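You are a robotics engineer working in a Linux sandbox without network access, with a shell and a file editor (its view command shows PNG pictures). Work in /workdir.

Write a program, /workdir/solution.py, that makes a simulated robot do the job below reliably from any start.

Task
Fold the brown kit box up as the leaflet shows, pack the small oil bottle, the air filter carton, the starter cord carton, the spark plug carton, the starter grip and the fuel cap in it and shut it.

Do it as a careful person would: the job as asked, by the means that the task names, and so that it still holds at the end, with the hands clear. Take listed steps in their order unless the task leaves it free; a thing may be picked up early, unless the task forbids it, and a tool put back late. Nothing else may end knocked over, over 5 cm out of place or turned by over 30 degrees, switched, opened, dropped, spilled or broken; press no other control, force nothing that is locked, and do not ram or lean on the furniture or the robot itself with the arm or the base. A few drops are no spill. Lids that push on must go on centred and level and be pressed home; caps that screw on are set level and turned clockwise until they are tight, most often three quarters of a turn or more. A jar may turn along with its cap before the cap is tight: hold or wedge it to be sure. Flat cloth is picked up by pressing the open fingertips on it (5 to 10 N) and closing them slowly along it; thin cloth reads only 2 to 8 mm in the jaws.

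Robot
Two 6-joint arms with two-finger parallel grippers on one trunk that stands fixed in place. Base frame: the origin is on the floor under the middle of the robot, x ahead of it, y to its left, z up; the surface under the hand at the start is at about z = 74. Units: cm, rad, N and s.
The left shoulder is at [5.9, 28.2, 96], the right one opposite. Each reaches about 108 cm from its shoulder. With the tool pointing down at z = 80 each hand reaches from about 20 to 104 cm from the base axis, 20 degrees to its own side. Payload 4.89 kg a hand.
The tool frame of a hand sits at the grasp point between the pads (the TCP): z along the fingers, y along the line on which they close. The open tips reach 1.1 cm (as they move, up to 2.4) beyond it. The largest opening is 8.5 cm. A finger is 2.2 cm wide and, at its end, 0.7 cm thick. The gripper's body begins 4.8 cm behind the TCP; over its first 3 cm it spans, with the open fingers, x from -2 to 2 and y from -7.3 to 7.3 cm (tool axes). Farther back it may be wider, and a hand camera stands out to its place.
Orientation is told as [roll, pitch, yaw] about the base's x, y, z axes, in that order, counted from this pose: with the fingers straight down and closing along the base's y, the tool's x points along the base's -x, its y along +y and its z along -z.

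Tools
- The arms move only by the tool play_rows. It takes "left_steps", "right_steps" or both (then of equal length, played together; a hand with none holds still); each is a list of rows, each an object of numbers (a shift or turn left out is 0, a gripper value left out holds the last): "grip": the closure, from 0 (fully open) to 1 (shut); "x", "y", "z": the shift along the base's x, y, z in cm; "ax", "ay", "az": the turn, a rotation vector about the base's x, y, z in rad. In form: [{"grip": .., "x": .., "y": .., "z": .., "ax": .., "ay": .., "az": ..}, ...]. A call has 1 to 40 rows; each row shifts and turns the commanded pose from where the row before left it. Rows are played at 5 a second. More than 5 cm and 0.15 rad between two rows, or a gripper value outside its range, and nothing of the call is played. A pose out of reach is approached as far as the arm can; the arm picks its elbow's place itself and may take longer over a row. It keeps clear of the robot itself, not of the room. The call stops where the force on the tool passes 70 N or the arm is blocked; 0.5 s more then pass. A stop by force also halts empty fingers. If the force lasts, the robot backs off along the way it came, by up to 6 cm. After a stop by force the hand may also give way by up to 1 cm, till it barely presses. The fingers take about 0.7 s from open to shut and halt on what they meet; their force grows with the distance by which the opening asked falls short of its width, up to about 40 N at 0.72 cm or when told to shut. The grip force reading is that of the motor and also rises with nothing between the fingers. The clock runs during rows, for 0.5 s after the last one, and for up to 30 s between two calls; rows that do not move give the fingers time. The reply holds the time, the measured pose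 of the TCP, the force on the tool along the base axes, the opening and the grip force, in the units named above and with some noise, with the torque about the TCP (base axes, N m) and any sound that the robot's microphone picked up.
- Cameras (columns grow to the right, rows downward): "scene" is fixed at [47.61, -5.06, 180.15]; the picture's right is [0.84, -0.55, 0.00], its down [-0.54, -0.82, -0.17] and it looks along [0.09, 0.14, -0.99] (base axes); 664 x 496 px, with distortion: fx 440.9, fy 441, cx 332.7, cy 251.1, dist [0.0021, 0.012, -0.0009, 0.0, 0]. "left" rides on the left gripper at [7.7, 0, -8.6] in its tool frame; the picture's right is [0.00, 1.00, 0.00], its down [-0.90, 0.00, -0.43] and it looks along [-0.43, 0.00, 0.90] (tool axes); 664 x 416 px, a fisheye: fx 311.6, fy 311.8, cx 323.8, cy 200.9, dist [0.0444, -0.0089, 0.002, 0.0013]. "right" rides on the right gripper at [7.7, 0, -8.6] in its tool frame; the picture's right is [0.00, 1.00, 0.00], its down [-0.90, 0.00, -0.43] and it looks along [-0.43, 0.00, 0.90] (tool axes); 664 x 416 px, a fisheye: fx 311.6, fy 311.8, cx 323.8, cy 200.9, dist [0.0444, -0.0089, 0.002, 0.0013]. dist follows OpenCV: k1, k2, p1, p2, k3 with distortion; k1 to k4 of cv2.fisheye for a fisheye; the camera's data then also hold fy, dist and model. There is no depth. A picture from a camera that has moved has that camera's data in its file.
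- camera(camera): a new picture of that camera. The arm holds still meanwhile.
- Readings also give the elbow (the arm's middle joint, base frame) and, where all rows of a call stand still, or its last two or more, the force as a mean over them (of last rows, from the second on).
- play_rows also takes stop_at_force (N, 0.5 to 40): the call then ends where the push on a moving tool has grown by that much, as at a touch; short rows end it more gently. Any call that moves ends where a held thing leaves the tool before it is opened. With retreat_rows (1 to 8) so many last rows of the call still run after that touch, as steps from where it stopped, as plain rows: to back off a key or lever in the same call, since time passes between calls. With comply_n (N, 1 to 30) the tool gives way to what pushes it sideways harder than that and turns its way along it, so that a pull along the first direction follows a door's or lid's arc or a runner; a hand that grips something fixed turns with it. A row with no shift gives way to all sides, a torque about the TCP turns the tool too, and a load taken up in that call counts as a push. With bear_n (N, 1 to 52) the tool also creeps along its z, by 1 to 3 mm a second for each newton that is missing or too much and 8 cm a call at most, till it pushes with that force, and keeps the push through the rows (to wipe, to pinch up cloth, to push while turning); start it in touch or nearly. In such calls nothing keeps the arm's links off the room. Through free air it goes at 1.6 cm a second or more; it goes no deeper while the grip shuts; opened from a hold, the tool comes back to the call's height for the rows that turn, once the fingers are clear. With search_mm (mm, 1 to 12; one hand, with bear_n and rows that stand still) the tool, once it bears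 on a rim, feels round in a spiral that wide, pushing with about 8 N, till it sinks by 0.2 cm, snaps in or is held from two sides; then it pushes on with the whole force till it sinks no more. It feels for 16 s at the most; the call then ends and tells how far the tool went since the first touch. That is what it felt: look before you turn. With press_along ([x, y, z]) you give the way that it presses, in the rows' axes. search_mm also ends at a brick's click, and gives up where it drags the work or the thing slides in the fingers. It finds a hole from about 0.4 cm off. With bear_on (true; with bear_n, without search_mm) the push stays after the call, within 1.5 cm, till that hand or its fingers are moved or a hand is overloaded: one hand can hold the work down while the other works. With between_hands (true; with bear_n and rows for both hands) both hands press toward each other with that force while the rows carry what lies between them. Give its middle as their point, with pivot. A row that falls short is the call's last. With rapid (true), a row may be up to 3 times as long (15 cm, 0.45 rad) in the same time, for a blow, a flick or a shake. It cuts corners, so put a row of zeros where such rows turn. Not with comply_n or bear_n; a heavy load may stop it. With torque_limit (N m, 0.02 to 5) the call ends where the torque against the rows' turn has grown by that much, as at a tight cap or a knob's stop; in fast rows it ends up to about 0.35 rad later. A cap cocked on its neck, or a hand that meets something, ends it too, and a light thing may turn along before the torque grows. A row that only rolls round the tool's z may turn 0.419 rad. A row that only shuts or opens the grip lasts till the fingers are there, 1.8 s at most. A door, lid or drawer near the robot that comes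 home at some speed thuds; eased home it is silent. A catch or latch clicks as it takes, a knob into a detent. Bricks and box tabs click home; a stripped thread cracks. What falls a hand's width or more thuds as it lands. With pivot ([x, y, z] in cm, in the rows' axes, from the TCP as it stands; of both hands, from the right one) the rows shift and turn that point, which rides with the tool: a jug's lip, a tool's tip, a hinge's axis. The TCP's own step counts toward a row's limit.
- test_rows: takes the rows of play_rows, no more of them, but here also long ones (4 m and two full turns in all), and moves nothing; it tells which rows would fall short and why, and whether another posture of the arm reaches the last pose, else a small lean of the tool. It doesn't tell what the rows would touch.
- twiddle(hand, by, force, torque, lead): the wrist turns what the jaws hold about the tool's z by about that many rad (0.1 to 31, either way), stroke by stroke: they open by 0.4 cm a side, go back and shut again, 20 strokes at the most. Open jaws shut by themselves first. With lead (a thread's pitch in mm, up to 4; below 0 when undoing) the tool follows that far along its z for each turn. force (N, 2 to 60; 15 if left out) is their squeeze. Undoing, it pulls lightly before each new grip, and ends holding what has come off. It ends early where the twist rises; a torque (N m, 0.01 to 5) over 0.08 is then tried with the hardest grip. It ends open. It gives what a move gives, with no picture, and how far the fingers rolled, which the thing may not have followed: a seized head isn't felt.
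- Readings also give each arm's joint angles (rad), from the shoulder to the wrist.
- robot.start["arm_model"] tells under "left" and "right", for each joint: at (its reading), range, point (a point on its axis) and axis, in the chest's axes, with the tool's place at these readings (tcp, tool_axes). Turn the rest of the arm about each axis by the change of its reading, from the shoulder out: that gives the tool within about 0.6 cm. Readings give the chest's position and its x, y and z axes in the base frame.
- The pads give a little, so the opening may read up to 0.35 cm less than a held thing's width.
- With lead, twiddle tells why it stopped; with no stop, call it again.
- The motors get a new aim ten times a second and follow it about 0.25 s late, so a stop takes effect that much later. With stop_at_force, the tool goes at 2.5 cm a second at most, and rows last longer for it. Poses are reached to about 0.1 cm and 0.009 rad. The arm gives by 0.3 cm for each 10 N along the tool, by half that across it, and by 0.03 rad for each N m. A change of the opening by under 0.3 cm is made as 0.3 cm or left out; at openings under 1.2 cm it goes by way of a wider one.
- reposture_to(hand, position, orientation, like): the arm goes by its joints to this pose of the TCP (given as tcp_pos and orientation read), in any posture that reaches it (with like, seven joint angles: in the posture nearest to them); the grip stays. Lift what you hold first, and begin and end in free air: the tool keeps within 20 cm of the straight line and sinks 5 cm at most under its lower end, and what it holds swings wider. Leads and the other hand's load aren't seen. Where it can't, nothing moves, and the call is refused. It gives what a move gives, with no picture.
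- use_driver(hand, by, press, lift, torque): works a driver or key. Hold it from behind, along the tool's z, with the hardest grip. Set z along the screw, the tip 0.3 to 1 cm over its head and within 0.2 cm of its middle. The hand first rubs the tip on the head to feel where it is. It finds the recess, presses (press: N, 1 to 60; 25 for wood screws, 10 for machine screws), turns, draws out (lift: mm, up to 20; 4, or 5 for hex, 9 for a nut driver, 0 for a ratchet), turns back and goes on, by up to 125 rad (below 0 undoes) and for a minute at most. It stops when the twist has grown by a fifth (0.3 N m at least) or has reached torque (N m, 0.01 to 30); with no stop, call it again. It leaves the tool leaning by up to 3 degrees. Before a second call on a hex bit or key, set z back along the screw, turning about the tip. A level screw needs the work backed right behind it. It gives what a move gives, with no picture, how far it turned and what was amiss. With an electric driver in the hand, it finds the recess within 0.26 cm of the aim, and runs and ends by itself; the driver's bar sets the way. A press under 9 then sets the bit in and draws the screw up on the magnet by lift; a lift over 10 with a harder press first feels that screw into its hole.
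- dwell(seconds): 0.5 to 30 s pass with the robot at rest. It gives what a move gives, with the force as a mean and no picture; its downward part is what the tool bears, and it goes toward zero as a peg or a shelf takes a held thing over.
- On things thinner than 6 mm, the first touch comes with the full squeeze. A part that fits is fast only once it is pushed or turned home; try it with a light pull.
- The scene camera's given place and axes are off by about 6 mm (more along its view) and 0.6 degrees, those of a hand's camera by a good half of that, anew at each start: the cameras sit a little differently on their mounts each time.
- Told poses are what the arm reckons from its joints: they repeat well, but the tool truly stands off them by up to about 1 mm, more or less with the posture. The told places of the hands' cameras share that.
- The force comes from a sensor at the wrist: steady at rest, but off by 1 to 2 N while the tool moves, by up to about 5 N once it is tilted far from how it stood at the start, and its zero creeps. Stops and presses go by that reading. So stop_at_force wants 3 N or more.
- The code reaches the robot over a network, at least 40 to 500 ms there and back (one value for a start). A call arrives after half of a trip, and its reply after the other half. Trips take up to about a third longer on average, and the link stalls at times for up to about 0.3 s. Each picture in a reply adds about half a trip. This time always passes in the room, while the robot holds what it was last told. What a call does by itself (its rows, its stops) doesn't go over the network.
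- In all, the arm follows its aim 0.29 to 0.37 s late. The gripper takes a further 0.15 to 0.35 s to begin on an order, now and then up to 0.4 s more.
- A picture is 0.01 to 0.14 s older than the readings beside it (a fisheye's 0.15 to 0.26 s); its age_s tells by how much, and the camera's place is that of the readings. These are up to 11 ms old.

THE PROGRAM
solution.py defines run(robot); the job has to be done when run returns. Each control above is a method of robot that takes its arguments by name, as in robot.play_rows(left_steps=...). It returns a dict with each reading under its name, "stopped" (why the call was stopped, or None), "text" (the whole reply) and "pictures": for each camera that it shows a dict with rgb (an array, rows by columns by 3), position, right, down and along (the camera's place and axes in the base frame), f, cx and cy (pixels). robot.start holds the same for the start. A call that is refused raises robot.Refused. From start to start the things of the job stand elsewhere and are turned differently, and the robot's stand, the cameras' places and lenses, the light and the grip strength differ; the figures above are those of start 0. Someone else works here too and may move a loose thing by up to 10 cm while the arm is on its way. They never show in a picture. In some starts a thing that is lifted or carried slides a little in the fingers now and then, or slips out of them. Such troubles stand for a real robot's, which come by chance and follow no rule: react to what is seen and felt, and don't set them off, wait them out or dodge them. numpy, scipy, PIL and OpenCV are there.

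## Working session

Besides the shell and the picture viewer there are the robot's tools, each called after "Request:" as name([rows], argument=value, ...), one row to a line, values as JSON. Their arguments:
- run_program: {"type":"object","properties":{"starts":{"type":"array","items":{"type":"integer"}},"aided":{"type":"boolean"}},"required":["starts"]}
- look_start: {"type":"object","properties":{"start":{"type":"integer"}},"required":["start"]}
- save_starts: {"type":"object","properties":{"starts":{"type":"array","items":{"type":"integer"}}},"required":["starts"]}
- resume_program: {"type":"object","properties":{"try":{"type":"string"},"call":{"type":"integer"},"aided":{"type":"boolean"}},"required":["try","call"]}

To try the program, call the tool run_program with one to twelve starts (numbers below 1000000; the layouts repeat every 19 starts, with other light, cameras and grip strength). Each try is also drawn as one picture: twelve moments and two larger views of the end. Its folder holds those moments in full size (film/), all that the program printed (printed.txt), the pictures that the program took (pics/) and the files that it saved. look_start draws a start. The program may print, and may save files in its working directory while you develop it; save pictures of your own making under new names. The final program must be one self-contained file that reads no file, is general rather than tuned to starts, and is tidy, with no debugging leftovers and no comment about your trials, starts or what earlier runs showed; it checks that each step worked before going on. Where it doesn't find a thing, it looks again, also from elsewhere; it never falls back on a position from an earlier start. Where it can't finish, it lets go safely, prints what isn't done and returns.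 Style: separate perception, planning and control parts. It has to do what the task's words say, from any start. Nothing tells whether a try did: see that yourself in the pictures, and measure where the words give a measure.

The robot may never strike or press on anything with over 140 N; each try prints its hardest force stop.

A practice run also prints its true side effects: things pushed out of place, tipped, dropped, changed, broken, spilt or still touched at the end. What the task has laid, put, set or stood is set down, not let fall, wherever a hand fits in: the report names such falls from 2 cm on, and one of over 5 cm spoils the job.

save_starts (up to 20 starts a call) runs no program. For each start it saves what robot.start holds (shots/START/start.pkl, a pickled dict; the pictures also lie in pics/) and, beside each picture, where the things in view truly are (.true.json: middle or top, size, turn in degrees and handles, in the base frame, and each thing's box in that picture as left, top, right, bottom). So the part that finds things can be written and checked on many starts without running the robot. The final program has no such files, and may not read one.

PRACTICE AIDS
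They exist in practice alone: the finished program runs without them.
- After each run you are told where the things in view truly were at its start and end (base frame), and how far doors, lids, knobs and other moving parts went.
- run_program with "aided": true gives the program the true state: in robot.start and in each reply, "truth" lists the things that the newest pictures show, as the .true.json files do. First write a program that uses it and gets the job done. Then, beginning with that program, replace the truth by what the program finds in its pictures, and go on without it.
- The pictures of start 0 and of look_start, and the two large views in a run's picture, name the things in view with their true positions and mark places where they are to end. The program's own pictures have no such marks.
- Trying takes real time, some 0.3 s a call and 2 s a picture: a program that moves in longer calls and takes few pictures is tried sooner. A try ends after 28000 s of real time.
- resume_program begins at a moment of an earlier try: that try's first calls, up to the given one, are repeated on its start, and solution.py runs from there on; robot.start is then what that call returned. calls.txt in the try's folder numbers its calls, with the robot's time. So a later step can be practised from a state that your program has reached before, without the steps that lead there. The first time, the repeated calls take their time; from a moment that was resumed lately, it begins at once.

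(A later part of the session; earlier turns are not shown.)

```bash
cd /workdir && cat src/e_job.py
```

```text
# ----------------------------------------------------------------------------
# Control: keeping track of the box and the parts
# ----------------------------------------------------------------------------

class Bench:
    """The arms at the table, and what is known of where things lie."""

    def __init__(self, robot):
        self.arms = Arms(robot)
        self.cameras = {hand: Camera() for hand in HANDS}
        self.table_edge = self.frame = self.first_sighting = None
        self.parts = {}
        self.lid_raised = False

    @property
    def front(self):
        return self.frame.front_hand

    @property
    def lid(self):
        return self.frame.lid_hand

    def move(self, paths, **options):
        """Plays waypoints that are given in the box frame."""
        return self.arms.follow({hand: [replace(way, pose=self.frame.tool_pose(way.pose)) for way in ways]
                                 for hand, ways in paths.items()}, **options)

    def at(self, hand):
        return self.frame.local_pose(self.arms.aim[hand])

    def raised(self, hand, height=11.0):
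        """A waypoint in the box frame straight above the hand, at this height at least."""
        return Way(above(self.at(hand), max(height, self.at(hand)[2, 3])))

    def route(self, hand, end, height, speed=22.0):
        """Waypoints in the base frame from where a hand is to over a pose, round the leaflet and over the lid."""
        poses = route(self.arms.aim[hand], end, height, self.table_edge)
        return [Way(matrix, speed) for matrix in (over_lid(poses, self.frame) if self.lid_raised else poses)]

    def view(self, hand):
        return View(self.arms.picture(hand), self.cameras[hand])

    def look_round(self, stations, hands=HANDS):
        """Views of the whole table from high above it."""
        self.arms.follow({hand: [Way(above(self.arms.aim[hand], max(self.arms.aim[hand][2, 3], TABLE_Z + 22)))] for hand in hands})
        views = []
        for station in stations:
            self.arms.follow({hand: [Way(survey_pose(hand, station), gap=MAX_GAP, rest=0.6)] for hand in hands})
            views += [self.view(hand) for hand in hands]
        return views

    def survey(self):
        """Finds the table's edge, the flat blank and the parts, and learns the cameras' mounts."""
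        views = []
        for stations in SURVEYS:
            views += self.look_round(stations)
            if self.frame is None and not self._find_blank(views):
                continue
            self._note_parts(views, [part for part in PARTS if part not in self.parts])
            if len(self.parts) == len(PARTS):
                break
        if self.frame is None:
            raise Trouble('the flat box was not found')

    def _find_blank(self, views):
        self.table_edge = find_table_edge(views)
        if self.table_edge is None:
            return False
        rough = search_box(views, (BLANK,), (self.table_edge + 5, -30), (self.table_edge + 40, 30), range(0, 360, 3))
        sighting = Sighting(list(views), (BLANK,), rough)
        fit_box([sighting], calibrate=True)
        if support(views, sighting.frame, BLANK) < 0.6:
            return False
        self.frame, self.first_sighting = sighting.frame, sighting
        for camera in self.cameras.values():
            learn_colours(camera, views, self.table_edge, self.frame)
        return True

    def _note_parts(self, views, parts):
        for part in parts:
            found = find_part(views, part, (self.table_edge, -62), (self.table_edge + 65, 62), 0.16)
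            if found is not None:
                self.parts[part] = found

    def search_part(self, part):
        """Looks for a part that isn't where it was, from one round of stations after another."""
        self.parts.pop(part, None)
        for stations in SURVEYS:
            self._note_parts(self.look_round(stations), [part])
            if part in self.parts:
                return
        raise Trouble(f'the {part.name} was not found')

    def look(self, *hands, shift=(0.0, 0.0, 0.0)):
        """Views of the box from its two ends."""
        stations = {self.front: FRONT_LOOK, self.lid: LID_LOOK}
        self.move({hand: [self.raised(hand), Way(shifted(stations[hand], np.array(shift)), gap=MAX_GAP, rest=0.6)] for hand in hands})
        return [self.view(hand) for hand in hands]

    def sharpen(self, views, *outlines):
        """Corrects the box's place on the edges in these views. Tells whether they bear it out."""
        sighting = Sighting(views, outlines, self.frame)
        fit_box([sighting])
        if min(support(views, sighting.frame, outline) for outline in outlines) < 0.6:
            return False
        self.frame = sighting.frame
        return True

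    def locate_box(self, *outlines):
        """Finds the box with both hands, also where it isn't where it was. Returns the views."""
        for shift in ((0.0, 0.0, 0.0), (0.0, 0.0, 0.0), (3.0, 0.0, 8.0), (-4.0, 0.0, 8.0)):
            views, known = self.look(*HANDS, shift=shift), self.frame
            found = self.sharpen(views, *outlines)
            if not found:
                middle = np.array([known.x, known.y])
                self.frame = search_box(views, outlines, middle - 15, middle + 15, known.heading + np.arange(-36, 37, 3))
                found = self.sharpen(views, *outlines)
            if not found:
                self.frame = known
            elif np.hypot(self.frame.x - known.x, self.frame.y - known.y) < 5.0:
                return views
        raise Trouble('the box was not found again')


# ----------------------------------------------------------------------------
# Control: handling the parts
# ----------------------------------------------------------------------------

class Packer:
    """Moves the parts out of the way and into the box."""
    TRIES = 4

    def __init__(self, bench):
        self.bench, self.arms = bench, bench.arms
        self.holding = None

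    def clear_working_area(self):
        """Sets aside the parts that lie where the blank or the fingers have to go."""
        bench = self.bench
        area = working_area(bench.frame, working_frame(bench.frame, bench.table_edge))
        for part in PARTS:
            for _ in range(self.TRIES):
                if part not in bench.parts or clearance(area, part, bench.parts[part]) > 1.5:
                    break
                self._attempt(lambda: self._set_aside(self._take(part), area))
            else:
                raise Trouble(f'the {part.name} stays in the way')

    def pack(self):
        """Puts each part at its place in the tray."""
        self.bench.locate_box(TRAY)
        for part in PARTS:
            if not any(self._attempt(lambda: self._pack(part)) for _ in range(self.TRIES)):
                raise Trouble(f'the {part.name} is not packed')

    def _attempt(self, step):
        """Runs a step; after a slip the hand opens and rises, ready to look for the part."""
        try:
            return step()
        except Slip:
            hand, self.holding = self.holding.hand, None
            self.bench.move({hand: [self.bench.raised(hand, 14.0)]})
            return False

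    def _pack(self, part):
        bench = self.bench
        grasp = self._take(part)
        if not grasp.upright:
            self._set_aside(grasp, working_area(bench.frame, bench.frame))
            return False
        self._set_down(grasp, slot_pose(grasp, bench.frame), 11.0)
        u, v, direction = SLOTS[part]
        slot = bench.frame.points([u, v, 0.0])[:2]
        self.arms.follow({grasp.hand: [Way(above(self.arms.aim[grasp.hand], TABLE_Z + 15), gap=MAX_GAP, rest=0.8)]})
        views = [bench.view(grasp.hand)] + bench.look(grasp.hand)
        bench.sharpen(views[1:], TRAY)
        found = find_part(views, part, slot - 4, slot + 4, 0.08, CARD)
        bench.parts[part] = found or Found(*slot, bench.frame.heading + 90 + direction, 0.0)
        return found is not None and is_packed(part, found, bench.frame)

    def _set_aside(self, grasp, area):
        bench = self.bench
        found = bench.parts[grasp.part]
        spot = free_spot(area, bench.table_edge, grasp.part, found, [other for other in bench.parts.values() if other is not found])
        self._set_down(grasp, shifted(grasp.pose, np.r_[spot.xy - found.xy, -grasp.floor]), 7.0)
        bench.parts[grasp.part] = spot

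    def _hover(self, grasp):
        """Parks the other hand and brings this one over a part."""
        bench, other = self.bench, next(hand for hand in HANDS if hand != grasp.hand)
        self.arms.follow({other: bench.route(other, parking_pose(other, bench.frame), 24.0)})
        ways = bench.route(grasp.hand, grasp.hover, 14.0)
        self.arms.follow({grasp.hand: [replace(ways[0], gap=MAX_GAP)] + ways[1:] + [Way(grasp.hover, rest=0.6)]})

    def _plan(self, part):
        found = self.bench.parts[part]
        return plan_grasp('left' if found.y > self.bench.frame.y else 'right', part, found, floor_under(found, self.bench.frame))

    def _sight(self, part):
        """Looks at a part from right above it until it lies as it was expected to. Returns its grasp."""
        bench = self.bench
        for _ in range(2 * self.TRIES):
            if part not in bench.parts:
                bench.search_part(part)
            expected, grasp = bench.parts[part], self._plan(part)
            self._hover(grasp)
            found = find_part([bench.view(grasp.hand)], part, expected.xy - 12, expected.xy + 12, 0.08, grasp.floor)
            if found is None:
                del bench.parts[part]
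                continue
            bench.parts[part] = found
            better = self._plan(part)
            step = difference(grasp.pose, better.pose)
            if better.hand == grasp.hand and np.linalg.norm(step[:3]) < 2.0 and np.linalg.norm(step[3:]) < 0.4:
                return better
        raise Trouble(f'the {part.name} could not be made out')

    def _take(self, part):
        """Grips a part where it lies."""
        for _ in range(self.TRIES):
            grasp = self._sight(part)
            hand, over = grasp.hand, shifted(grasp.pose, W * (part.height + 0.5))
            self.arms.follow({hand: [Way(shifted(over, W * 3), gap=part.width + 1.6, rest=0.4), Way(over, 12)]})
            if not self.arms.follow({hand: [Way(grasp.pose, 2.5)]}, stop_at_force=5.0):
                self.arms.follow({hand: [Way(grasp.pose, gap=part.width - 0.7, rest=1.0)]})
                if abs(self.arms.gap(hand) - part.width + 0.1) < 0.35:
                    self.holding = grasp
                    return grasp
            self.arms.follow({hand: [Way(self.arms.aim[hand], gap=max(self.arms.gap(hand), part.width) + 1.0, rest=0.6), Way(grasp.hover, 10)]})
        raise Trouble(f'the {part.name} could not be gripped')

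    def _set_down(self, grasp, target, height):
        """Carries the held part to a pose, lowers it by feel and lets go."""
        hand = grasp.hand
        self.arms.follow({hand: self.bench.route(hand, target, height, 14.0)}, carrying=True)
        INHAND(self, grasp)
        self.arms.follow({hand: [Way(shifted(target, W * 3.0), 10)]}, carrying=True)
        self.arms.follow({hand: [Way(shifted(target, W * 0.4), 2.5), Way(shifted(target, -W * 0.05), 1.0)]}, carrying=True, stop_at_force=4.0)
        self.arms.follow({hand: [Way(self.arms.aim[hand], gap=grasp.part.width + 0.7, rest=0.8)]})
        self.holding = None
        self.arms.follow({hand: [Way(shifted(self.arms.aim[hand], W * 3), 8), Way(above(self.arms.aim[hand], TABLE_Z + 12))]})


# ----------------------------------------------------------------------------
# Control: folding the box
# ----------------------------------------------------------------------------

class Folder:
    """Folds the box. One hand holds the card down while the other works."""
    TRIES = 3

    def __init__(self, bench):
        self.bench, self.arms = bench, bench.arms

    def square_blank(self):
        """Slides the blank under both hands' fingertips to its working place. It lags behind them, so they go farther."""
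        bench, lead = self.bench, 1.2
        goal = working_frame(bench.frame, bench.table_edge)
        for _ in range(2 * self.TRIES):
            start = bench.frame
            self._slide(goal, lead)
            views = bench.locate_box(BLANK)
            if well_placed(bench.frame, goal):
                sighting = Sighting(views, (BLANK,), bench.frame)
                fit_box([bench.first_sighting, sighting], calibrate=True)
                bench.frame = sighting.frame
                return
            asked, made = travel(start, goal), travel(start, bench.frame)
            DBG('slide', lead, (asked @ made) / (asked @ asked) / lead)
            lead = np.clip(lead * (asked @ asked) / max(asked @ made, 0.1), 1.0, 2.0)
        raise Trouble('the blank could not be slid to a working place')

    def _slide(self, goal, lead):
        bench, rotation = self.bench, hand_down(0, 8, 0)
        bench.move({hand: [bench.raised(hand, 16.0)] + plan_press(spot[:2], rotation, 0.65, MAX_GAP)
                    for hand, spot in zip((bench.front, bench.lid), SLIDE_SPOTS)})
        frames = frames_between(bench.frame, goal, int(lead * abs(travel(bench.frame, goal)).max() / 0.9) + 2, lead)
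        self.arms.follow({hand: [Way(frame.tool_pose(bench.at(hand))) for frame in frames] for hand in HANDS})
        bench.frame = goal

    def _hold(self, hand, point, rotation, press=1.6, level=CARD):
        self.bench.move({hand: [self.bench.raised(hand)] + plan_press(point, rotation, press, level=level)})
        if self.arms.force(hand)[2] < 10 * press:
            raise Trouble('the hand that should hold the box down meets nothing')

    def _lift_edge(self, hand, panel, press=15.0, end=56):
        """Rubs a flat panel's edge up with one pad, so that it stays a little open."""
        bench = self.bench
        for height in (10.0, 4.0, 4.0):
            bench.move({hand: panel.approach(height)})
            bench.move({hand: [Way(bench.at(hand), rest=1.2)]}, bear_n=press, press_along=(bench.frame.axes @ -panel.out).tolist())
            arc = panel.rub_up(bench.at(hand), end)
            bench.move({hand: arc})
            loaded = self.arms.force(hand)
            bench.move({hand: panel.let_back(arc)})
            if np.linalg.norm(loaded - self.arms.force(hand)) > 2.0:
                return
        raise Trouble('a panel could not be lifted off the table')

    def _stand_up(self, lifted, pushed, rotation, end, hold, back, press=15.0):
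        """Lifts a flat panel's edge at one place and pushes the panel over at another, so that it stays standing."""
        bench = self.bench
        self._lift_edge(bench.lid, lifted, press)
        bench.move({bench.lid: pushed.push_over(bench.at(bench.lid), rotation, end, hold, back)})

    def _fold_until_done(self, name, hand, fold, is_open, sides=(1, -1), shift=(0.0, 0.0, 0.0)):
        """Folds a panel on each side, looks at them and folds again those that are still open."""
        for _ in range(self.TRIES):
            for su in sides:
                fold(su)
            view, = self.bench.look(hand, shift=shift)
            sides = [su for su in sides if is_open(view, su)]
            DBG('open', name, sides)
            if not sides:
                return
        raise Trouble(f'{name} does not stay folded')

    def fold_sides(self):
        """Stands both side walls up."""
        bench, rotation = self.bench, hand_down(90, 18, 90)

        def fold(su):
            bench.move({bench.lid: [Way(tips_at((0, 6, 9), rotation))]})
            self._stand_up(side_panel(su, 1.5), side_panel(su, 2.3), rotation, 165, 4.0, 75)
            bench.move({bench.lid: [Way(tips_at((0, 6, 9), rotation))]})

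        self._hold(bench.front, (0, -1), hand_down(0, 40, -90))
        bench.sharpen(bench.look(bench.lid), BLANK)
        self._fold_until_done('a side wall', bench.lid, fold, lambda view, su: side_is_open(view, bench.frame, su), shift=-4 * V)

    def fold_ears(self):
        """Turns the back ears in, then the front ones."""
        bench = self.bench
        self._fold_ears(bench.lid, 1, FLAT_LID)
        bench.move({bench.front: [bench.raised(bench.front, 12.0), Way(tips_at((0, -16, 16), hand_down(-90)))]})
        self._hold(bench.lid, (0, 2.3), hand_down(90, 26, 90))
        self._fold_ears(bench.front, -1, FLAT_FRONT)

    def _fold_ears(self, hand, sv, outline):
        bench = self.bench

        def is_open(view, su):
            bench.sharpen([view], outline)
            return ear_is_open(view, bench.frame, su, sv)

        bench.sharpen(bench.look(hand), outline)
        self._fold_until_done('an ear', hand, lambda su: bench.move({hand: plan_ear(su, sv)}), is_open)

    def fold_front(self):
        """Rolls the front wall over the ears and presses its tabs home."""
        bench, hand = self.bench, self.bench.front
        self._grip_inner_wall()
        bench.move({hand: plan_front_crease()})
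        for _ in range(self.TRIES):
            clicks = self.arms.clicks
            self._roll_front()
            views = bench.look(hand)
            DBG('front', self.arms.clicks - clicks, round(support(views, bench.frame, FRONT_WALL, 0.4), 2), round(support(views, bench.frame, TRAY, 0.4), 2))
            if self.arms.clicks > clicks and support(views, bench.frame, FRONT_WALL, 0.4) > 0.6:
                return
        raise Trouble('the front wall does not lock')

    def _grip_inner_wall(self):
        bench, hand = self.bench, self.bench.front
        for _ in range(self.TRIES):
            self._lift_edge(hand, INNER_PANEL, end=88)
            bench.move({hand: [bench.raised(hand, 10.0)] + plan_fork()})
            if self._holds_card(hand):
                return
            bench.move({hand: plan_fork()[1::-1]})
        raise Trouble('the inner wall could not be gripped')

    def _holds_card(self, hand):
        return self.arms.gap(hand) > 0.12

    def _roll_front(self):
        bench, hand = self.bench, self.bench.front
        bench.move({hand: plan_roll()})
        bench.move({hand: [Way(squeezing(2.2), 3, gap=0.0, rest=0.6)]})
        for _ in range(20):
            if self.arms.gap(hand) < 1.1:
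                break
            bench.move({hand: [Way(squeezing(self.arms.gap(hand) - 0.5), 2, rest=0.6)]})
        bench.move({hand: [Way(bench.at(hand), rest=0.6), Way(bench.at(hand), gap=3.0, rest=1.0), bench.raised(hand, 12.0)]})
        bench.move({hand: plan_press((0, -7.8), hand_down(0), 0.3, level=5.5)})
        for force in (20, 35):
            bench.move({hand: [Way(bench.at(hand), rest=1.6)]}, bear_n=force)

    def crease_lid(self):
        """Stands the lid's two wings and its flap up while the lid lies flat."""
        bench, hand, rotation = self.bench, self.bench.lid, hand_down(90, 18, 90)

        def fold_wing(su):
            bench.move({hand: [Way(tips_at((0, 28.5, 9), rotation))]})
            self._stand_up(wing_panel(su, 23.5), wing_panel(su, 24), rotation, 175 + 3 * su, 4.0, 80)
            bench.move({hand: [Way(tips_at((0, 28.5, 9), rotation))]})

        def fold_flap(_):
            bench.move({hand: [Way(tips_at((0, 33, 10), hand_down(0)), gap=RUB_GAP)]})
            self._stand_up(FLAP_PANEL, FLAP_PANEL, hand_down(0, 8, 90), 112, 1.0, 50, press=18.0)

        bench.locate_box(FLAT_LID, TRAY)
        bench.move({hand: [Way(pose((0, 31, 24), hand_down(90)))]})
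        self._hold(bench.front, (0, 19.9), hand_down(0, 40, -90))
        self._fold_until_done('a wing', hand, fold_wing, lambda view, su: wing_is_open(view, bench.frame, su), shift=5 * V)
        self._hold(bench.front, (0, 17), hand_down(0, 40, -90), 1.7)
        self._fold_until_done('the flap', hand, fold_flap, lambda view, _: flap_is_open(view, bench.frame), (1,), 5 * V)

    def raise_lid(self):
        """Sets the back wall's crease, so that wall and lid stand off the table."""
        bench, hand = self.bench, self.bench.lid
        self._hold(bench.front, (0, 2), hand_down(0, 32, -90), 1.3)
        for _ in range(self.TRIES):
            bench.move({hand: plan_pinch()})
            if self._holds_card(hand):
                bench.move({hand: plan_back_crease()})
                bench.lid_raised = True
                return
            bench.move({hand: plan_pinch()[1::-1]})
        raise Trouble('the flap could not be gripped')

    def shut_lid(self):
        """One hand lowers the lid while the other tucks its flap in behind the front wall."""
        bench, front, lid = self.bench, self.bench.front, self.bench.lid
        bench.locate_box(TRAY)
        self._hold(front, (0, -7.6), hand_down(0, 55, -90), 0.6, 5.4)
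        bench.move({lid: plan_lid_push()})
        bench.move({front: [Way(shifted(bench.at(front), W * 1.5 - V), 8), Way(shifted(tucking(62, 50, 2.5), -V * 4))]})
        bench.move({front: [Way(shifted(tucking(66, 50, 1.3), -V * 2))], lid: [Way(straddling(68), 3)]})
        bench.move({front: [Way(tucking(66, flap, 1.3), 5) for flap in (50, 62, 74, 86, 98, 110)]})
        for angle in (74, 79, 83):
            bench.move({front: [Way(shifted(tucking(66, 110, 1.3), -0.15 * (V + W)), 2.5)], lid: [Way(straddling(angle), 1.5)]})
        bench.move({front: [Way(shifted(bench.at(front), W * 0.5 - V * 2), 4), Way(tips_at((0, -10, 9), hand_down(0, 55, -90)))]})
        bench.move({lid: [Way(straddling(angle), 3) for angle in (87, 92)]})
        bench.move({front: plan_press((0, -6.6), hand_down(0, 55, -90), 0.6, level=5.4)[1:]})
        bench.move({front: [bench.raised(front, 16.0)],
                    lid: [Way(shifted(bench.at(lid), 1.5 * (V + W)), 6), Way(shifted(bench.at(lid), V * 6 + W * 10))]})
        views = bench.locate_box(SHUT_BOX)
        DBG('shut', [round(support([view], bench.frame, SHUT_BOX), 2) for view in views])


def run(robot):
    """Folds the tray, packs it and shuts it, step by step; a step that can't be finished ends the job."""
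    bench = Bench(robot)
    packer, folder = Packer(bench), Folder(bench)
    steps = [('finding the box and the parts', bench.survey),
             ('making room', packer.clear_working_area),
             ('squaring the blank', folder.square_blank),
             ('folding the sides', folder.fold_sides),
             ('folding the ears', folder.fold_ears),
             ('folding the front wall', folder.fold_front),
             ('creasing the wings and the flap', folder.crease_lid),
             ('raising the lid', folder.raise_lid),
             ('packing', packer.pack),
             ('shutting the lid', folder.shut_lid)]
    for index, (_, step) in enumerate(steps):
        try:
            step()
        except (Trouble, robot.Refused) as trouble:
            print(f"Stopped because {trouble}. Not done: {', '.join(name for name, _ in steps[index:])}.")
            return
    print('The box is folded, packed and shut.')
```

```bash
cd /workdir && cat src/c_plan.py
```

```text
# ----------------------------------------------------------------------------
# Planning: poses of the hand
# ----------------------------------------------------------------------------

def hand_down(camera, lean=0.0, toward=0.0):
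    """Fingers down and the camera at the heading `camera`, then leant toward another heading."""
    x = heading(camera)
    upright = np.column_stack([x, np.cross(-W, x), -W])
    return turn(np.cross(W, heading(toward)), lean) @ upright


def half_span(rotation, direction, gap=0.0):
    """How far the fingertips spread from their middle in a direction."""
    x, y, _ = np.abs(direction @ rotation)
    return x * FINGER_WIDTH / 2 + y * (gap / 2 + FINGER_THICK)


def tips_at(point, rotation, gap=0.0):
    """The pose that has the fingertips' middle over a point and their lowest corner at its height."""
    middle = np.asarray(point, float) + W * half_span(rotation, W, gap)
    return pose(middle - rotation[:, 2] * tip_reach(gap), rotation)


def above(matrix, height):
    """The same pose with the TCP at this height."""
    return shifted(matrix, W * (height - matrix[2, 3]))


def wrist_turn(start, end):
    """The poses on the way to `end`; the wrist's stop bars any turn in which the camera passes the robot's forward direction."""
    first, last = (np.degrees(np.arctan2(matrix[1, 0], matrix[0, 0])) % 360 for matrix in (start, end))
    if abs(last - first) < 170:
        return [end]
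    return [pose((start[:3, 3] + end[:3, 3]) / 2, hand_down((first + last) / 2)), end]


def outward(hand):
    """The sign of y on a hand's own side."""
    return 1 if hand == 'left' else -1


SURVEYS = (  # rounds of the left hand's stations: x, y, z and the camera's heading
    ((70, 22, 110, 270), (60, 24, 112, 180), (70, 32, 110, 90)),
    ((52, 40, 108, 180), (82, 38, 108, 180), (66, 42, 108, 100)),
    ((72, 18, 116, 200), (50, 30, 110, 250), (84, 26, 108, 130)))
FRONT_LOOK = pose((0.0, -9.0, 28.0), hand_down(-90))
LID_LOOK = pose((0.0, 19.5, 28.0), hand_down(90))


def survey_pose(hand, station):
    x, y, z, camera = station
    return pose((x, y * outward(hand), z), hand_down(camera * outward(hand)))


def parking_pose(hand, frame):
    return pose((frame.x + 2, 42 * outward(hand), TABLE_Z + 24), hand_down(135 * outward(hand)))


# ----------------------------------------------------------------------------
# Planning: room to work (base frame)
# ----------------------------------------------------------------------------

BLANK_MIDDLE = 7.0 * V
SLIDE_SPOTS = [(0.0, -9.0, 0.0), (0.0, 23.0, 0.0)]
FINGER_SPOTS = [(su * u, v, 0.0) for su in (1, -1) for u, v in ((17.6, 0.0), (17.6, 4.0), (16.3, 25.5), (2.0, -24.0), (2.0, 35.0))]


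def working_frame(frame, table_edge):
    """The nearest place at which the blank lies square to the robot, in reach and clear of the leaflet."""
    middle = np.clip(frame.points(BLANK_MIDDLE)[1] * frame.side, -7.0, 1.0)
    return BoxFrame(table_edge + 14.5, (middle + BLANK_MIDDLE[1]) * frame.side, -90.0 * frame.side)


def well_placed(frame, goal):
    return abs(frame.x - goal.x) < 1.2 and abs(frame.y - goal.y) < 2.0 and abs(wrap(frame.heading - goal.heading)) < 3.5


def frames_between(start, goal, count, share=1.0):
    """The blank's places on a share of its way, as it slides and turns about its middle."""
    frames = []
    for part in np.linspace(0, share, count + 1)[1:]:
        angle = start.heading + part * wrap(goal.heading - start.heading)
        middle = (1 - part) * start.points(BLANK_MIDDLE) + part * goal.points(BLANK_MIDDLE)
        frames.append(BoxFrame(*(middle - BLANK_MIDDLE[1] * heading(angle))[:2], angle))
    return frames


def travel(start, end):
    """How far the two spots by which the blank is slid move from one of its places to another."""
    return (end.points(SLIDE_SPOTS) - start.points(SLIDE_SPOTS)).ravel()


def working_area(start, goal):
    """The polygon that the blank sweeps and the fingers need round it."""
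    points = [frame.points(BLANK.points) for frame in [start] + frames_between(start, goal, 4)] + [goal.points(FINGER_SPOTS)]
    return cv2.convexHull(np.vstack(points)[:, :2].astype(np.float32))


def clearance(area, part, found):
    """How far a part lies outside a polygon."""
    corners = block(-part.length / 2, part.length / 2, -part.width / 2, part.width / 2) @ turn(W, found.heading)[:2, :2].T + found.xy
    return min(-cv2.pointPolygonTest(area, tuple(map(float, corner)), True) for corner in np.vstack([corners, (corners + np.roll(corners, 1, 0)) / 2]))


def free_spot(area, table_edge, part, found, others):
    """The nearest place for a part, on its own side, that is clear of the working area and the other parts."""
    spots = [Found(table_edge + x, y * np.sign(found.y), found.heading, found.match) for x in range(7, 31) for y in range(20, 53)]
    spots.sort(key=lambda spot: np.linalg.norm(spot.xy - found.xy))
    for room, spacing in ((4.5, 9.5), (3.0, 8.0)):
        for spot in spots:
            if all(np.linalg.norm(spot.xy - other.xy) > spacing for other in others) and clearance(area, part, spot) > room:
                return spot
    raise Trouble(f'no free spot for the {part.name}')


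# ----------------------------------------------------------------------------
# Planning: taking and placing the parts (base frame)
# ----------------------------------------------------------------------------

SLOTS = {  # u, v and the direction of the part's length
    BOTTLE: (-4.5, 3.0, 0), FILTER: (6.2, 2.6, 0), CORD: (-5.8, -2.85, 90),
    PLUG: (1.8, -2.15, 90), GRIP: (6.1, -3.05, 90), CAP: (-1.8, -2.3, 0)}
GRASP_LEVEL = 0.5
UPRIGHT_REACH = 89.0


@dataclass(frozen=True)
class Grasp:
    """How a hand takes a part: the tool's pose, and how far the part's middle lies from it toward the camera."""
    hand: str
    part: Part
    pose: np.ndarray
    offset: float
    floor: float

    @property
    def upright(self):
        return self.pose[2, 2] < -0.9999

    @property
    def hover(self):
        return shifted(self.pose, -10.0 * self.pose[:3, 2])


def plan_grasp(hand, part, found, floor):
    """Across the part's width, with the camera turned away from the leaflet and the hand leant where reach is short."""
    liked = 150 * outward(hand)
    camera = liked if part.round else liked + wrap(found.heading - liked, 180)
    point = np.r_[found.xy, TABLE_Z + floor + GRASP_LEVEL] + part.grasp * heading(found.heading)
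    back = np.array([6.0, 42.0 * outward(hand)]) - point[:2]
    lean = np.clip((np.linalg.norm(back) - UPRIGHT_REACH) * 2.6, 0, 30)
    rotation = hand_down(camera, lean, np.degrees(np.arctan2(back[1], back[0])))
    if lean:
        point[2] -= GRASP_LEVEL / 2
    return Grasp(hand, part, tips_at(point, rotation, part.width), -part.grasp * cosd(found.heading - camera), floor)


def slot_pose(grasp, frame):
    """The tool's pose with the part on the box's floor at its own place."""
    u, v, direction = SLOTS[grasp.part]
    camera = direction * (1 if grasp.hand == frame.lid_hand else -1)
    point = np.array([u, v, CARD + GRASP_LEVEL]) - grasp.offset * heading(camera)
    return frame.tool_pose(tips_at(point, hand_down(camera), grasp.part.width))


def floor_under(found, frame):
    """The height of what a part lies on: card within the box's bottom, else the table."""
    u, v, _ = frame.local(np.r_[found.xy, TABLE_Z])
    return CARD if abs(u) < HALF_WIDTH and abs(v) < HALF_DEPTH else 0.0


def is_packed(part, found, frame):
    """Whether a part lies at its place, within the play that its neighbours leave."""
    u, v, direction = SLOTS[part]
    askew = 0.0 if part.round else wrap(found.heading - frame.heading - 90 - direction, 180)
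    return np.linalg.norm(frame.local(np.r_[found.xy, TABLE_Z])[:2] - (u, v)) < 1.2 and abs(askew) < 15


def route(start, end, height, table_edge):
    """Poses from one place to over another at a height over the table, keeping in front of the leaflet."""
    start, end = above(start, max(start[2, 3], TABLE_Z + height)), above(end, TABLE_Z + height)
    if np.linalg.norm(start[:2, 3] - end[:2, 3]) < 8:
        return [start, end]
    leave, arrive = (shifted(matrix, U * min(0.0, table_edge + 28 - matrix[0, 3])) for matrix in (start, end))
    return [start, leave, *wrist_turn(leave, arrive), end]


def over_lid(poses, frame):
    """A route in short stages, lifted where it passes the raised lid."""
    stages = poses[:1]
    for start, end in zip(poses, poses[1:]):
        count = int(np.linalg.norm(difference(start, end)[:3]) / 4.0) + 1
        stages += [between(start, end, (k + 1) / count) for k in range(count)]

    def lowest(matrix):
        u, v, _ = frame.local(matrix[:3, 3])
        return TABLE_Z + 21.5 - 1.5 * np.hypot(max(abs(u) - 15.5, 0), max(abs(v - 22.0) - 9.0, 0))

    return [above(matrix, max(matrix[2, 3], lowest(matrix))) for matrix in stages]


# ----------------------------------------------------------------------------
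# Planning: the folds (box frame)
# ----------------------------------------------------------------------------

RUB_GAP, RUB_PRESS = 7.0, 0.55


@dataclass(frozen=True)
class Panel:
    """A panel that hinges at `crease` (on the table) and lies along `out` while it is flat."""
    crease: np.ndarray
    out: np.ndarray
    length: float
    camera: float

    def finger(self, rotation, distance, height):
        """Shut fingers with their leading face this far out from the crease."""
        return tips_at(self.crease + self.out * (distance + half_span(rotation, self.out)) + W * height, rotation)

    def pad(self, distance):
        """Open jaws across the panel, the outer finger's pad on the table this far out and the other clear of the card."""
        rotation = hand_down(self.camera, 4.0, np.degrees(np.arctan2(self.out[1], self.out[0])))
        return tips_at(self.crease + self.out * (distance - RUB_GAP / 2) - W * 0.1, rotation, RUB_GAP)

    def approach(self, height):
        """Comes down to the table beside the flat panel and closes in on its edge."""
        beside = self.pad(self.length + 0.9)
        return [Way(above(beside, height), gap=RUB_GAP, rest=0.2), Way(above(beside, 4)), Way(beside, 10), Way(self.pad(self.length - 0.2), 4)]

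    def rub_up(self, start, end):
        """The arc from `start` along which the pad, pressed toward the crease, takes the edge up by friction."""
        radius = self.length - RUB_PRESS
        return [Way(shifted(start, radius * (self.out * (cosd(angle) - 1) + W * sind(angle))), 2.0 if angle < 45 else 3.5)
                for angle in range(8, end + 1, 8)]

    def let_back(self, arc):
        """Follows the edge back down the arc and leaves it."""
        return [Way(way.pose, 10) for way in arc[-2:5:-2]] + [Way(shifted(arc[4].pose, self.out * 0.3 + W * 0.3), 10),
                                                              Way(shifted(arc[2].pose, self.out * 1.8 + W * 0.6), 10)]

    def push_at(self, rotation, angle, press=0.0, overlap=1.1):
        """The pose that holds the panel at an angle, with the fingers reaching below its edge."""
        reach = self.length if angle <= 90 else self.length - overlap
        distance = reach * cosd(angle) + CARD / 2 * sind(angle) - press
        height = CARD / 2 * (1 - cosd(angle)) + reach * sind(angle) - (overlap if angle <= 90 else 0)
        return self.finger(rotation, distance, max(height, 0.0))

    def push_over(self, now, rotation, end, hold, back):
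        """Takes a panel that stands a little open on to the angle `end`, holds it there to set the crease and eases it back."""
        start = self.push_at(rotation, 16, -1.0)
        ways = [Way(above(now, 8)), Way(above(start, 8), gap=0.0), Way(start, 10)]
        ways += [Way(self.push_at(rotation, angle, np.interp(angle, [29, 75], [0.35, 0.0])), 7)
                 for angle in np.linspace(16, end, int((end - 16) / 11) + 2)]
        ways += [Way(ways[-1].pose, rest=hold)] + [Way(self.push_at(rotation, angle), 10) for angle in np.linspace(end, back, 5)[1:]]
        return ways + [Way(above(ways[-1].pose, 11))]


def side_panel(su, v):
    return Panel(np.array([su * HALF_WIDTH, v, 0.0]), su * U, WALL, 90)


def wing_panel(su, v):
    return Panel(np.array([su * LID_HALF, v, 0.0]), su * U, WING, 90)


INNER_PANEL = Panel(-LID_V * V, -V, WALL_TOP + INNER_WALL, 0)
FLAP_PANEL = Panel(FLAP_V * V, V, FLAP, 0)


def plan_press(point, rotation, press, gap=0.0, level=CARD):
    """Bears down on the card with the fingertips."""
    touch = tips_at(np.r_[point, level], rotation, gap)
    return [Way(above(touch, 11), gap=gap), Way(shifted(touch, W * 0.6)), Way(shifted(touch, -W * press), 5)]


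def plan_ear(su, sv, pinch=1.7):
    """Sweeps an ear round with one finger and pinches it toward its side, so that it sets square.

    The sweep begins low and far out: a push higher up tips the side wall in, and the ear then catches on the card below it.
    """
    rotation, gap = hand_down(90 * sv), 5.0

    def jaws(across, along, width, height=2.8):
        return tips_at([su * (HALF_WIDTH + across), sv * (EAR_V + along), height], rotation, width)

    def sweeping(angle):
        radius, height = np.interp(angle, [45, 80], [3.8, 3.0]), np.interp(angle, [45, 80], [1.2, 2.8])
        return jaws(0.2 + gap / 2 + FINGER_THICK * cosd(angle) - radius * sind(angle), radius * cosd(angle) + FINGER_WIDTH / 2, gap, height)

    start = shifted(sweeping(0), su * U * 2.5)
    ways = [Way(above(start, 10), gap=0.0, rest=0.4), Way(shifted(start, W * 0.3)), Way(shifted(start, W * 0.3), gap=gap, rest=0.6)]
    ways += [Way(sweeping(angle), 6) for angle in (0, 22, 45, 62, 78, 90)]
    ways += [Way(jaws(-0.3, -0.1, gap), 7), Way(jaws(-1.6, -0.4, gap), 7, rest=0.4)]
    ways += [Way(jaws(-1.0, -1.3, 3.2), 5, gap=3.2), Way(jaws(0.35 - pinch / 2, -2.3, pinch), 3, gap=pinch, rest=2.0)]
    return ways + [Way(above(ways[-1].pose, 10), 12)]


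def slope(angle):
    """The direction of a front panel that stands at this angle to its flat place."""
    return -V * cosd(angle) + W * sind(angle)


def wall_top(angle):
    return np.array([0.0, -HALF_DEPTH, CARD / 2]) + WALL * slope(angle)


def forking(wall, bend, depth=2.2, gap=CARD):
    """The jaws round the inner wall, their tips `depth` from the front wall's top."""
    tips = wall_top(wall) + depth * slope(wall + bend)
    rotation = hand_down(0, 90 - wall - bend, -90)
    return pose(tips - rotation[:, 2] * tip_reach(gap), rotation)


def plan_fork():
    """Takes the curled-up inner wall between the fingers."""
    return [Way(above(forking(0, 48, 8, 3), 11), gap=3.0), Way(forking(0, 48, 8, 3), rest=0.4), Way(forking(0, 48, 2.35, 3), 10),
            Way(forking(0, 48, 2.2, 1.5), gap=1.5, rest=0.6), Way(forking(0, 48), gap=0.0, rest=0.8)]


def plan_front_crease():
    """Stands the front wall up by the inner wall to set its crease, eases it back and lets go."""
    ways = [Way(forking(wall, bend), 6) for wall, bend in ((10, 45), (20, 40), (35, 35), (50, 27), (65, 20), (80, 12), (88, 8))]
    ways += [Way(ways[-1].pose, rest=3.0), Way(forking(70, 20), 8), Way(forking(52, 28), 8, rest=0.4)]
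    return ways + [Way(forking(52, 28, 2.2, 4.5), gap=4.5, rest=0.6), Way(forking(52, 28, 7.5, 4.5), 12)]


def rolling(wall, bend, lean, gap, radius):
    """The inner finger's tip on the inner wall, which is bent from the front wall by `bend`."""
    rotation = hand_down(0, lean, -90)
    along, normal = slope(wall + bend), slope(wall + bend - 90)
    contact = wall_top(wall) + WALL_TOP * slope(wall + min(bend, 90)) + (radius - WALL_TOP) * along + CARD / 2 * normal
    inward = -rotation[:, 1]
    corner = gap / 2 + (FINGER_THICK if inward @ normal < 0 else 0)
    return pose(contact - inward * corner - rotation[:, 2] * tip_reach(gap), rotation)


def plan_roll():
    """Rolls the inner wall over the ears with one finger, the other backing the front wall, and squeezes the two walls."""
    start = shifted(rolling(45, 32, 15, 4.5, 4.1), -V * 2.2)
    ways = [Way(above(start, 14.5), gap=4.5), Way(start, rest=0.4)]
    ways += [Way(rolling(wall, bend, lean, 4.5, radius), 6) for wall, bend, lean, radius in (
        (50, 35, 15, 4.1), (62, 42, 15, 4.1), (77, 48, 18, 4.1), (89, 54, 20, 4.1), (90, 67, 20, 4.1),
        (90, 80, 20, 4.1), (90, 93, 20, 4.1), (90, 108, 15, 4.2), (90, 124, 8, 4.4))]
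    ways += [Way(ways[-1].pose, rest=0.4), Way(rolling(90, 143, 0, 3.8, 5.2), 4, gap=3.8), Way(rolling(90, 156, 0, 2.9, 5.2), 3, gap=2.9, rest=0.6)]
    return ways + [Way(squeezing(3.5), 2, gap=3.5, rest=0.4)]


def squeezing(gap, lean=0.0):
    """The jaws across the front wall and the foot of the inner wall."""
    return tips_at((0.0, -HALF_DEPTH - CARD + gap / 2, CARD + 0.3), hand_down(0, lean, -90), gap)


def rising(angle):
    """The direction of a back panel that is turned by this angle from its flat place."""
    return V * cosd(angle) + W * sind(angle)


def lid_hinge(wall):
    return np.array([0.0, HALF_DEPTH, CARD / 2]) + WALL * rising(wall)


def pinching(wall, lid, flap, depth=2.0, gap=CARD):
    """The jaws round the flap, their tips `depth` from its crease."""
    tips = lid_hinge(wall) + LID * rising(wall + lid) + depth * rising(wall + lid + flap)
    rotation = hand_down(0, 90 - wall - lid - flap, 90)
    return pose(tips - rotation[:, 2] * tip_reach(gap), rotation)


def plan_pinch():
    """Takes the creased flap between the fingers."""
    start = pinching(0, 0, 57, 8, 2.4)
    return [Way(above(start, 12), gap=2.4), Way(start, rest=0.4), Way(pinching(0, 0, 57, 2.0, 2.4), 8, rest=0.4),
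            Way(pinching(0, 0, 57), gap=0.0, rest=0.8)]


def plan_back_crease():
    """Stands the back wall up by the flap to set its crease, eases it back and lets go."""
    ways = [Way(pinching(wall, np.interp(wall, [25, 60], [0, 7]), np.interp(wall, [0, 90], [57, 16])), 8)
            for wall in (8, 16, 24, 32, 40, 48, 56, 64, 72, 80, 87)]
    ways += [Way(ways[-1].pose, rest=2.4)] + [Way(pinching(wall, 8, flap), 12) for wall, flap in ((75, 30), (62, 40), (50, 48))]
    return ways + [Way(ways[-1].pose, rest=0.4), Way(pinching(50, 8, 48, 2.0, 4), gap=4.0, rest=0.6), Way(pinching(50, 8, 48, 7, 4), 12)]


def closing(wall, lid, radius, lean, gap=8.3):
    """The front one of the open fingertips on the lid's outer face, `radius` from its hinge."""
    normal, rotation = rising(wall + lid - 90), hand_down(0, lean, 90)
    contact = lid_hinge(wall) + radius * rising(wall + lid) + CARD / 2 * normal
    corner = gap / 2 + (FINGER_THICK if rotation[:, 1] @ normal < 0 else 0)
    return pose(contact - rotation[:, 1] * corner - rotation[:, 2] * tip_reach(gap), rotation)


def straddling(lid, gap=8.3):
    """One fingertip on the lid and the other behind the back wall."""
    lean = np.interp(lid, [50, 64, 90], [45, 38, 18])
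    return closing(90, lid, (gap * cosd(lean) - 0.15) / sind(lid), lean, gap)


def plan_lid_push():
    """Reaches under the raised lid from behind, pushes the back wall upright and the lid most of the way down."""
    start = closing(22, 0, 14, 50, 5.0)
    ways = [Way(pose((0, 33, 24), hand_down(45)), gap=5.0), Way(shifted(start, V * 7 + W * 5)), Way(shifted(start, V * 3)), Way(start, 10)]
    ways += [Way(closing(36, 0, 12.5, 50, 5.0), 10), Way(closing(50, 3, 12, 50), 10, gap=8.3)]
    ways += [Way(closing(*stage), 10) for stage in ((62, 4, 12, 48), (76, 5, 12, 45), (90, 5, 12, 45),
                                                    (90, 15, 11.5, 45), (90, 25, 10, 45), (90, 36, 8.5, 45))]
    return ways + [Way(straddling(lid), 5) for lid in (50, 56, 62)]


def tucking(lid, flap, overlap):
    """The side of the shut fingers on the flap's edge, their tips `overlap` beyond it."""
    rotation = hand_down(0, 22, -90)
    edge = lid_hinge(90) + LID * rising(90 + lid) + FLAP * rising(90 + lid + flap) + CARD / 2 * rising(lid + flap)
    return pose(edge + rotation[:, 1] * FINGER_THICK + rotation[:, 2] * (overlap - tip_reach(0)), rotation)
```

```bash
cd /workdir && cat src/b_see.py
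```

```text
# ----------------------------------------------------------------------------
# Perception: views, the table and the box
# ----------------------------------------------------------------------------

class Camera:
    """What has been learnt about a hand's camera."""

    def __init__(self):
        self.mount = np.zeros(6)    # shift (cm) and turn (rad) from its told place, in its own axes
        self.tint = np.zeros(3)     # the bare table's log colour in its pictures, with a mean of zero
        self.card_warmth = 0.0      # the warmth from which on a pixel shows card and not table


class View:
    """A picture from a hand's camera, taken with open jaws."""
    CLEAR_OF_JAWS = np.array([[1.2, -0.8], [1.2, 0.31], [0.59, 0.29], [0.43, 0.09], [0.30, 0.09], [0.26, 0.29], [0.33, 0.50]])

    def __init__(self, picture, camera):
        self.camera = camera
        self.told_place = np.array(picture['position'], float)
        self.told_axes = np.array([picture['right'], picture['down'], picture['along']], float).T
        self.focal, self.centre = np.array([picture['f'], picture['fy']]), np.array([picture['cx'], picture['cy']])
        self.distortion = np.array(picture['dist'][:4], float)
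        self.rgb = np.asarray(picture['rgb'], np.float32)
        soft = cv2.GaussianBlur(self.rgb, (0, 0), 0.8) + 8
        self.warmth = np.log(soft[..., 0] / soft[..., 2])
        self.usable = self._usable()

    def _usable(self):
        outline = np.vstack([self.CLEAR_OF_JAWS, self.CLEAR_OF_JAWS[::-1] * [-1, 1]]) * self.focal + self.centre
        mask = cv2.fillPoly(np.zeros(self.warmth.shape, np.float32), [outline.astype(np.int32)], 1.0)
        rows, columns = np.indices(mask.shape)
        mask[np.hypot(columns - self.centre[0], rows - self.centre[1]) > 1.05 * self.focal[0]] = 0
        return mask

    @property
    def place(self):
        return self.told_place + self.told_axes @ self.camera.mount[:3]

    def pixels(self, points, mount=None):
        mount = self.camera.mount if mount is None else mount
        seen = ((points - self.told_place) @ self.told_axes - mount[:3]) @ Rotation.from_rotvec(mount[3:]).as_matrix()
        off_axis = np.hypot(seen[..., 0], seen[..., 1]) + 1e-9
        angle = np.minimum(np.arctan2(off_axis, seen[..., 2]), 1.5)
        radius = angle * np.polyval(np.r_[self.distortion[::-1], 1.0], angle ** 2)
        return seen[..., :2] * (radius / off_axis)[..., None] * self.focal + self.centre

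    def sample(self, image, points):
        """The image's values at a 2-D array of points, and which of them are in sight."""
        where = self.pixels(points).astype(np.float32)
        values = cv2.remap(image, where, None, cv2.INTER_LINEAR, borderMode=cv2.BORDER_REPLICATE)
        return values, cv2.remap(self.usable, where, None, cv2.INTER_LINEAR) > 0.99


def level_grid(low, high, step, height):
    """Points on a level plane; x grows along the columns and y along the rows."""
    x, y = np.meshgrid(np.arange(low[0], high[0], step), np.arange(low[1], high[1], step))
    return np.dstack([x, y, np.full(x.shape, TABLE_Z + height)])


def find_table_edge(views):
    """The x at which the table begins: there the grey floor gives way to its warmer top."""
    grid = level_grid((20, -50), (75, 50), 0.25, 0.0)
    rises = []
    for view in views:
        warmth, seen = view.sample(view.warmth, grid)
        warmth = cv2.blur(warmth, (5, 9))
        rise = np.roll(warmth, -6, 1) - np.roll(warmth, 6, 1)
        rises.append(np.where(ndimage.minimum_filter(seen, 17, mode='constant'), rise, np.nan)[::8])
    rises = np.vstack(rises)
    known = np.isfinite(rises).sum(0) >= 20
    profile = np.nanpercentile(rises[:, known], 40, axis=0)
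    if profile.max() < 0.04:
        return None
    columns = grid[0, known, 0]
    near = (abs(columns - columns[profile.argmax()]) < 2.5) & (profile > profile.max() / 2)
    return float(np.average(columns[near], weights=profile[near]))


def learn_colours(camera, views, table_edge, frame):
    """Takes the card's colour from the flat blank, and the table's from the strips before and behind it."""
    grid = level_grid((table_edge + 3, -50), (table_edge + 35, 50), 1.0, 0.0)
    across, along, _ = np.moveaxis(frame.local(grid), -1, 0)
    samples = [view.sample(view.rgb, grid) for view in views if view.camera is camera]
    table, card = (np.log(np.vstack([rgb[seen & region] for rgb, seen in samples]) + 6)
                   for region in (abs(along - 7) > 28, (abs(across) < 9) & (abs(along - 7) < 22)))
    camera.tint = np.median(table - table.mean(1, keepdims=True), axis=0)
    camera.card_warmth = 0.45 * (camera.tint[0] - camera.tint[2]) + 0.55 * np.median(card[:, 0] - card[:, 2])


class Outline:
    """Outer edges of the box, given for u > 0 from the front to the lid, with the card on their inner side."""

    def __init__(self, edges, height, sides=(1, -1), spacing=0.8):
        points, normals = [], []
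        for start, end in np.array(edges, float):
            length = np.linalg.norm(end - start)
            count = max(1, int(length / spacing))
            points += [start + (end - start) * (k + 0.5) / count for k in range(count)]
            normals += [np.array([end[1] - start[1], start[0] - end[0]]) / length] * count
        self.height = height
        self.points, self.normals = (np.vstack([np.c_[np.array(half) * [side, 1], np.zeros(len(half))] for side in sides])
                                     for half in (points, normals))

    def seen_from(self, view, frame):
        """Points of the silhouette in the box frame: the foot of a face that looks at the camera, else its top."""
        facing = np.sum((frame.local(view.place) - self.points) * self.normals, axis=1) > 0
        return self.points + np.outer(np.where(facing, 0.0, self.height), W)


FRONT_EDGES = [((0, -18.8), (3.7, -18.8)), ((7.9, -18.8), (9.6, -18.8)), ((10.08, -18.3), (10.3, -14.8))]
SIDE_EDGES = [((11.6, -13.7), (14.1, -13.7)), ((15.55, -11.2), (15.55, -8.4)), ((15.75, -7.4), (15.75, 7.4)),
              ((15.55, 8.4), (15.55, 11.2)), ((14.1, 13.7), (12.3, 13.7))]
WING_EDGES = [((14.45, 19.1), (14.45, 25.8)), ((14.0, 26.4), (10.9, 27.6))]
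FLAP_EDGES = [((9.5, 29.35), (8.65, 32.3)), ((8.1, 32.8), (0, 32.8))]
FRONT_WALL_EDGES = [((0, -8.3), (9.8, -8.3))]
SIDE_WALL_EDGES = [((10.8, -7.2), (10.8, 7.2))]
RIM = WALL + CARD / 2

BLANK = Outline(FRONT_EDGES + SIDE_EDGES + WING_EDGES + FLAP_EDGES, CARD)
FLAT_FRONT = Outline(FRONT_EDGES, CARD)
FLAT_LID = Outline(WING_EDGES + FLAP_EDGES, CARD)
FRONT_WALL = Outline(FRONT_WALL_EDGES, RIM)
TRAY = Outline(FRONT_WALL_EDGES + SIDE_WALL_EDGES, RIM)
SHUT_BOX = Outline(FRONT_WALL_EDGES + SIDE_WALL_EDGES + [((9.8, 8.3), (0, 8.3))], RIM)


def warmth_contrast(views, grid):
    """How much warmer than its surroundings each point of a grid looks, over all views."""
    total, weight = np.zeros(grid.shape[:2], np.float32), np.full(grid.shape[:2], 0.5, np.float32)
    for view in views:
        warmth, seen = view.sample(view.warmth, grid)
        seen = seen.astype(np.float32)
        around = cv2.GaussianBlur(warmth * seen, (0, 0), 5) / (cv2.GaussianBlur(seen, (0, 0), 5) + 1e-6)
        total += np.clip(warmth - around, -0.08, 0.08) * seen
        weight += seen
    return total / weight


def search_box(views, outlines, low, high, headings):
    """The rough place between two corners at which the outlines best part card from table."""
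    step, reach = 0.5, 36.0
    contrasts = [warmth_contrast(views, level_grid(np.subtract(low, reach), np.add(high, reach), step, outline.height)) for outline in outlines]
    best = (-np.inf, None)
    for angle in headings:
        scores = 0.0
        for outline, contrast in zip(outlines, contrasts):
            kernel = np.zeros((int(2 * reach / step) + 1,) * 2, np.float32)
            for offset in (-1.2, -0.6, 0.6, 1.2):
                cells = BoxFrame(reach, reach, angle).points(outline.points + offset * outline.normals) / step
                np.add.at(kernel, tuple(np.round(cells[:, 1::-1]).astype(int).T), -np.sign(offset))
            scores = scores + cv2.matchTemplate(contrast, kernel, cv2.TM_CCORR)
        _, score, _, (column, row) = cv2.minMaxLoc(scores)
        if score > best[0]:
            best = (score, BoxFrame(low[0] + column * step, low[1] + row * step, angle))
    return best[1]


def edge_offsets(view, frame, outline, span):
    """How far outside each outline point the card ends (nan where it doesn't within `span`), and which are in sight."""
    points, step = outline.seen_from(view, frame), 0.04
    across = np.arange(-span - 0.6, span + 0.601, step)
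    along = np.cross(W, outline.normals)
    profile, in_sight = 0.0, True
    for shift in (-0.3, -0.1, 0.1, 0.3):
        line = (points + shift * along)[:, None] + across[:, None] * outline.normals[:, None]
        warmth, seen = view.sample(view.warmth, frame.points(line))
        profile, in_sight = profile + warmth / 4, in_sight & seen.all(1)
    margin, rows = int(0.6 / step), np.arange(len(points))
    fall = -ndimage.gaussian_filter1d(profile, 0.15 / step, axis=1, order=1)
    peak = fall[:, margin:-margin].argmax(1) + margin
    level = ndimage.uniform_filter1d(profile, 7, axis=1)
    drop = level[rows, peak - 11] - level[rows, peak + 11]
    found = in_sight & (drop > 0.09) & (peak > margin) & (peak < len(across) - margin - 1)
    return np.where(found, across[peak], np.nan), in_sight


@dataclass
class Sighting:
    """Views in which the box lay at one place."""
    views: list
    outlines: tuple
    frame: BoxFrame


def fit_box(sightings, calibrate=False):
    """Sharpens the sightings' frames on the card's edges; `calibrate` also corrects the cameras' mounts."""
    cameras = list(dict.fromkeys(view.camera for sighting in sightings for view in sighting.views)) if calibrate else []
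    spread = np.tile([0.35, 0.35, 0.35, 0.007, 0.007, 0.007], len(cameras))
    for span in (1.6, 0.8, 0.45, 0.35):
        edges = [(index, view, _edge_lines(view, sighting.frame, outline, span))
                 for index, sighting in enumerate(sightings) for view in sighting.views for outline in sighting.outlines]
        start = np.array([(sighting.frame.x, sighting.frame.y, sighting.frame.heading) for sighting in sightings]).ravel()

        def misfit(values):
            frames = [BoxFrame(*row) for row in values[:start.size].reshape(-1, 3)]
            trial = dict(zip(cameras, values[start.size:].reshape(-1, 6)))
            errors = [np.sum((view.pixels(frames[index].points(points), trial.get(view.camera)) - found) * normals, axis=1)
                      for index, view, (points, found, normals) in edges]
            return np.concatenate(errors + [0.05 * (values[:start.size] - start), values[start.size:] / spread])

        values = least_squares(misfit, np.concatenate([start] + [camera.mount for camera in cameras]), x_scale=np.r_[np.ones(start.size), spread],
                               loss='soft_l1' if span > 1 else 'cauchy', f_scale=max(1.0, 2 * span), max_nfev=25).x
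        for sighting, row in zip(sightings, values[:start.size].reshape(-1, 3)):
            sighting.frame = BoxFrame(*row)
        for camera, row in zip(cameras, values[start.size:].reshape(-1, 6)):
            camera.mount = row


def _edge_lines(view, frame, outline, span):
    """Outline points whose edge was found, with the edge's place and normal in the picture."""
    offsets = edge_offsets(view, frame, outline, span)[0]
    found = np.isfinite(offsets)
    points, normals = outline.seen_from(view, frame)[found], outline.normals[found]
    edge = points + offsets[found, None] * normals
    where = view.pixels(frame.points(edge))
    along = view.pixels(frame.points(edge + 0.1 * np.cross(W, normals))) - where
    return points, where, along[:, ::-1] * [1, -1] / np.linalg.norm(along, axis=1, keepdims=True)


def support(views, frame, outline, tolerance=0.3):
    """The share of the outline's points in sight at which the card does end."""
    results = [edge_offsets(view, frame, outline, tolerance + 0.1) for view in views]
    found = sum(np.isfinite(offsets).sum() for offsets, _ in results)
    return found / max(sum(in_sight.sum() for _, in_sight in results), 0.4 * len(outline.points))


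def card_share(view, frame, points):
    """The share of a 2-D array of points in the box frame, as far as they are in sight, at which the view shows card."""
    warmth, seen = view.sample(view.warmth, frame.points(points))
    return np.sum(seen & (warmth > view.camera.card_warmth)) / max(seen.sum(), 0.2 * seen.size)


def lies_open(view, frame, low, high, su=1):
    """Whether a panel still covers the patch of table between two corners that it covers when it is flat."""
    return card_share(view, frame, level_grid(low, high, 0.2, CARD - TABLE_Z) * [su, 1, 1]) > 0.7


def side_is_open(view, frame, su):
    return lies_open(view, frame, (13.5, 0.0), (15.3, 7.0), su)


def wing_is_open(view, frame, su):
    return lies_open(view, frame, (12.3, 20.0), (14.1, 25.5), su)


def flap_is_open(view, frame):
    return lies_open(view, frame, (-7.0, 31.7), (7.0, 32.5))


def ear_is_open(view, frame, su, sv):
    """Whether card shows where an ear stands that is in line with its side wall or bent outward."""
    length, height = np.meshgrid(np.arange(1.0, 4.6, 0.25), np.arange(1.0, 4.3, 0.4))
    faces = [np.dstack([su * (HALF_WIDTH + 0.1 + length * sind(angle)), sv * (EAR_V + length * cosd(angle)), height]) for angle in range(-10, 60, 5)]
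    return max(card_share(view, frame, face) for face in faces) > 0.85
```

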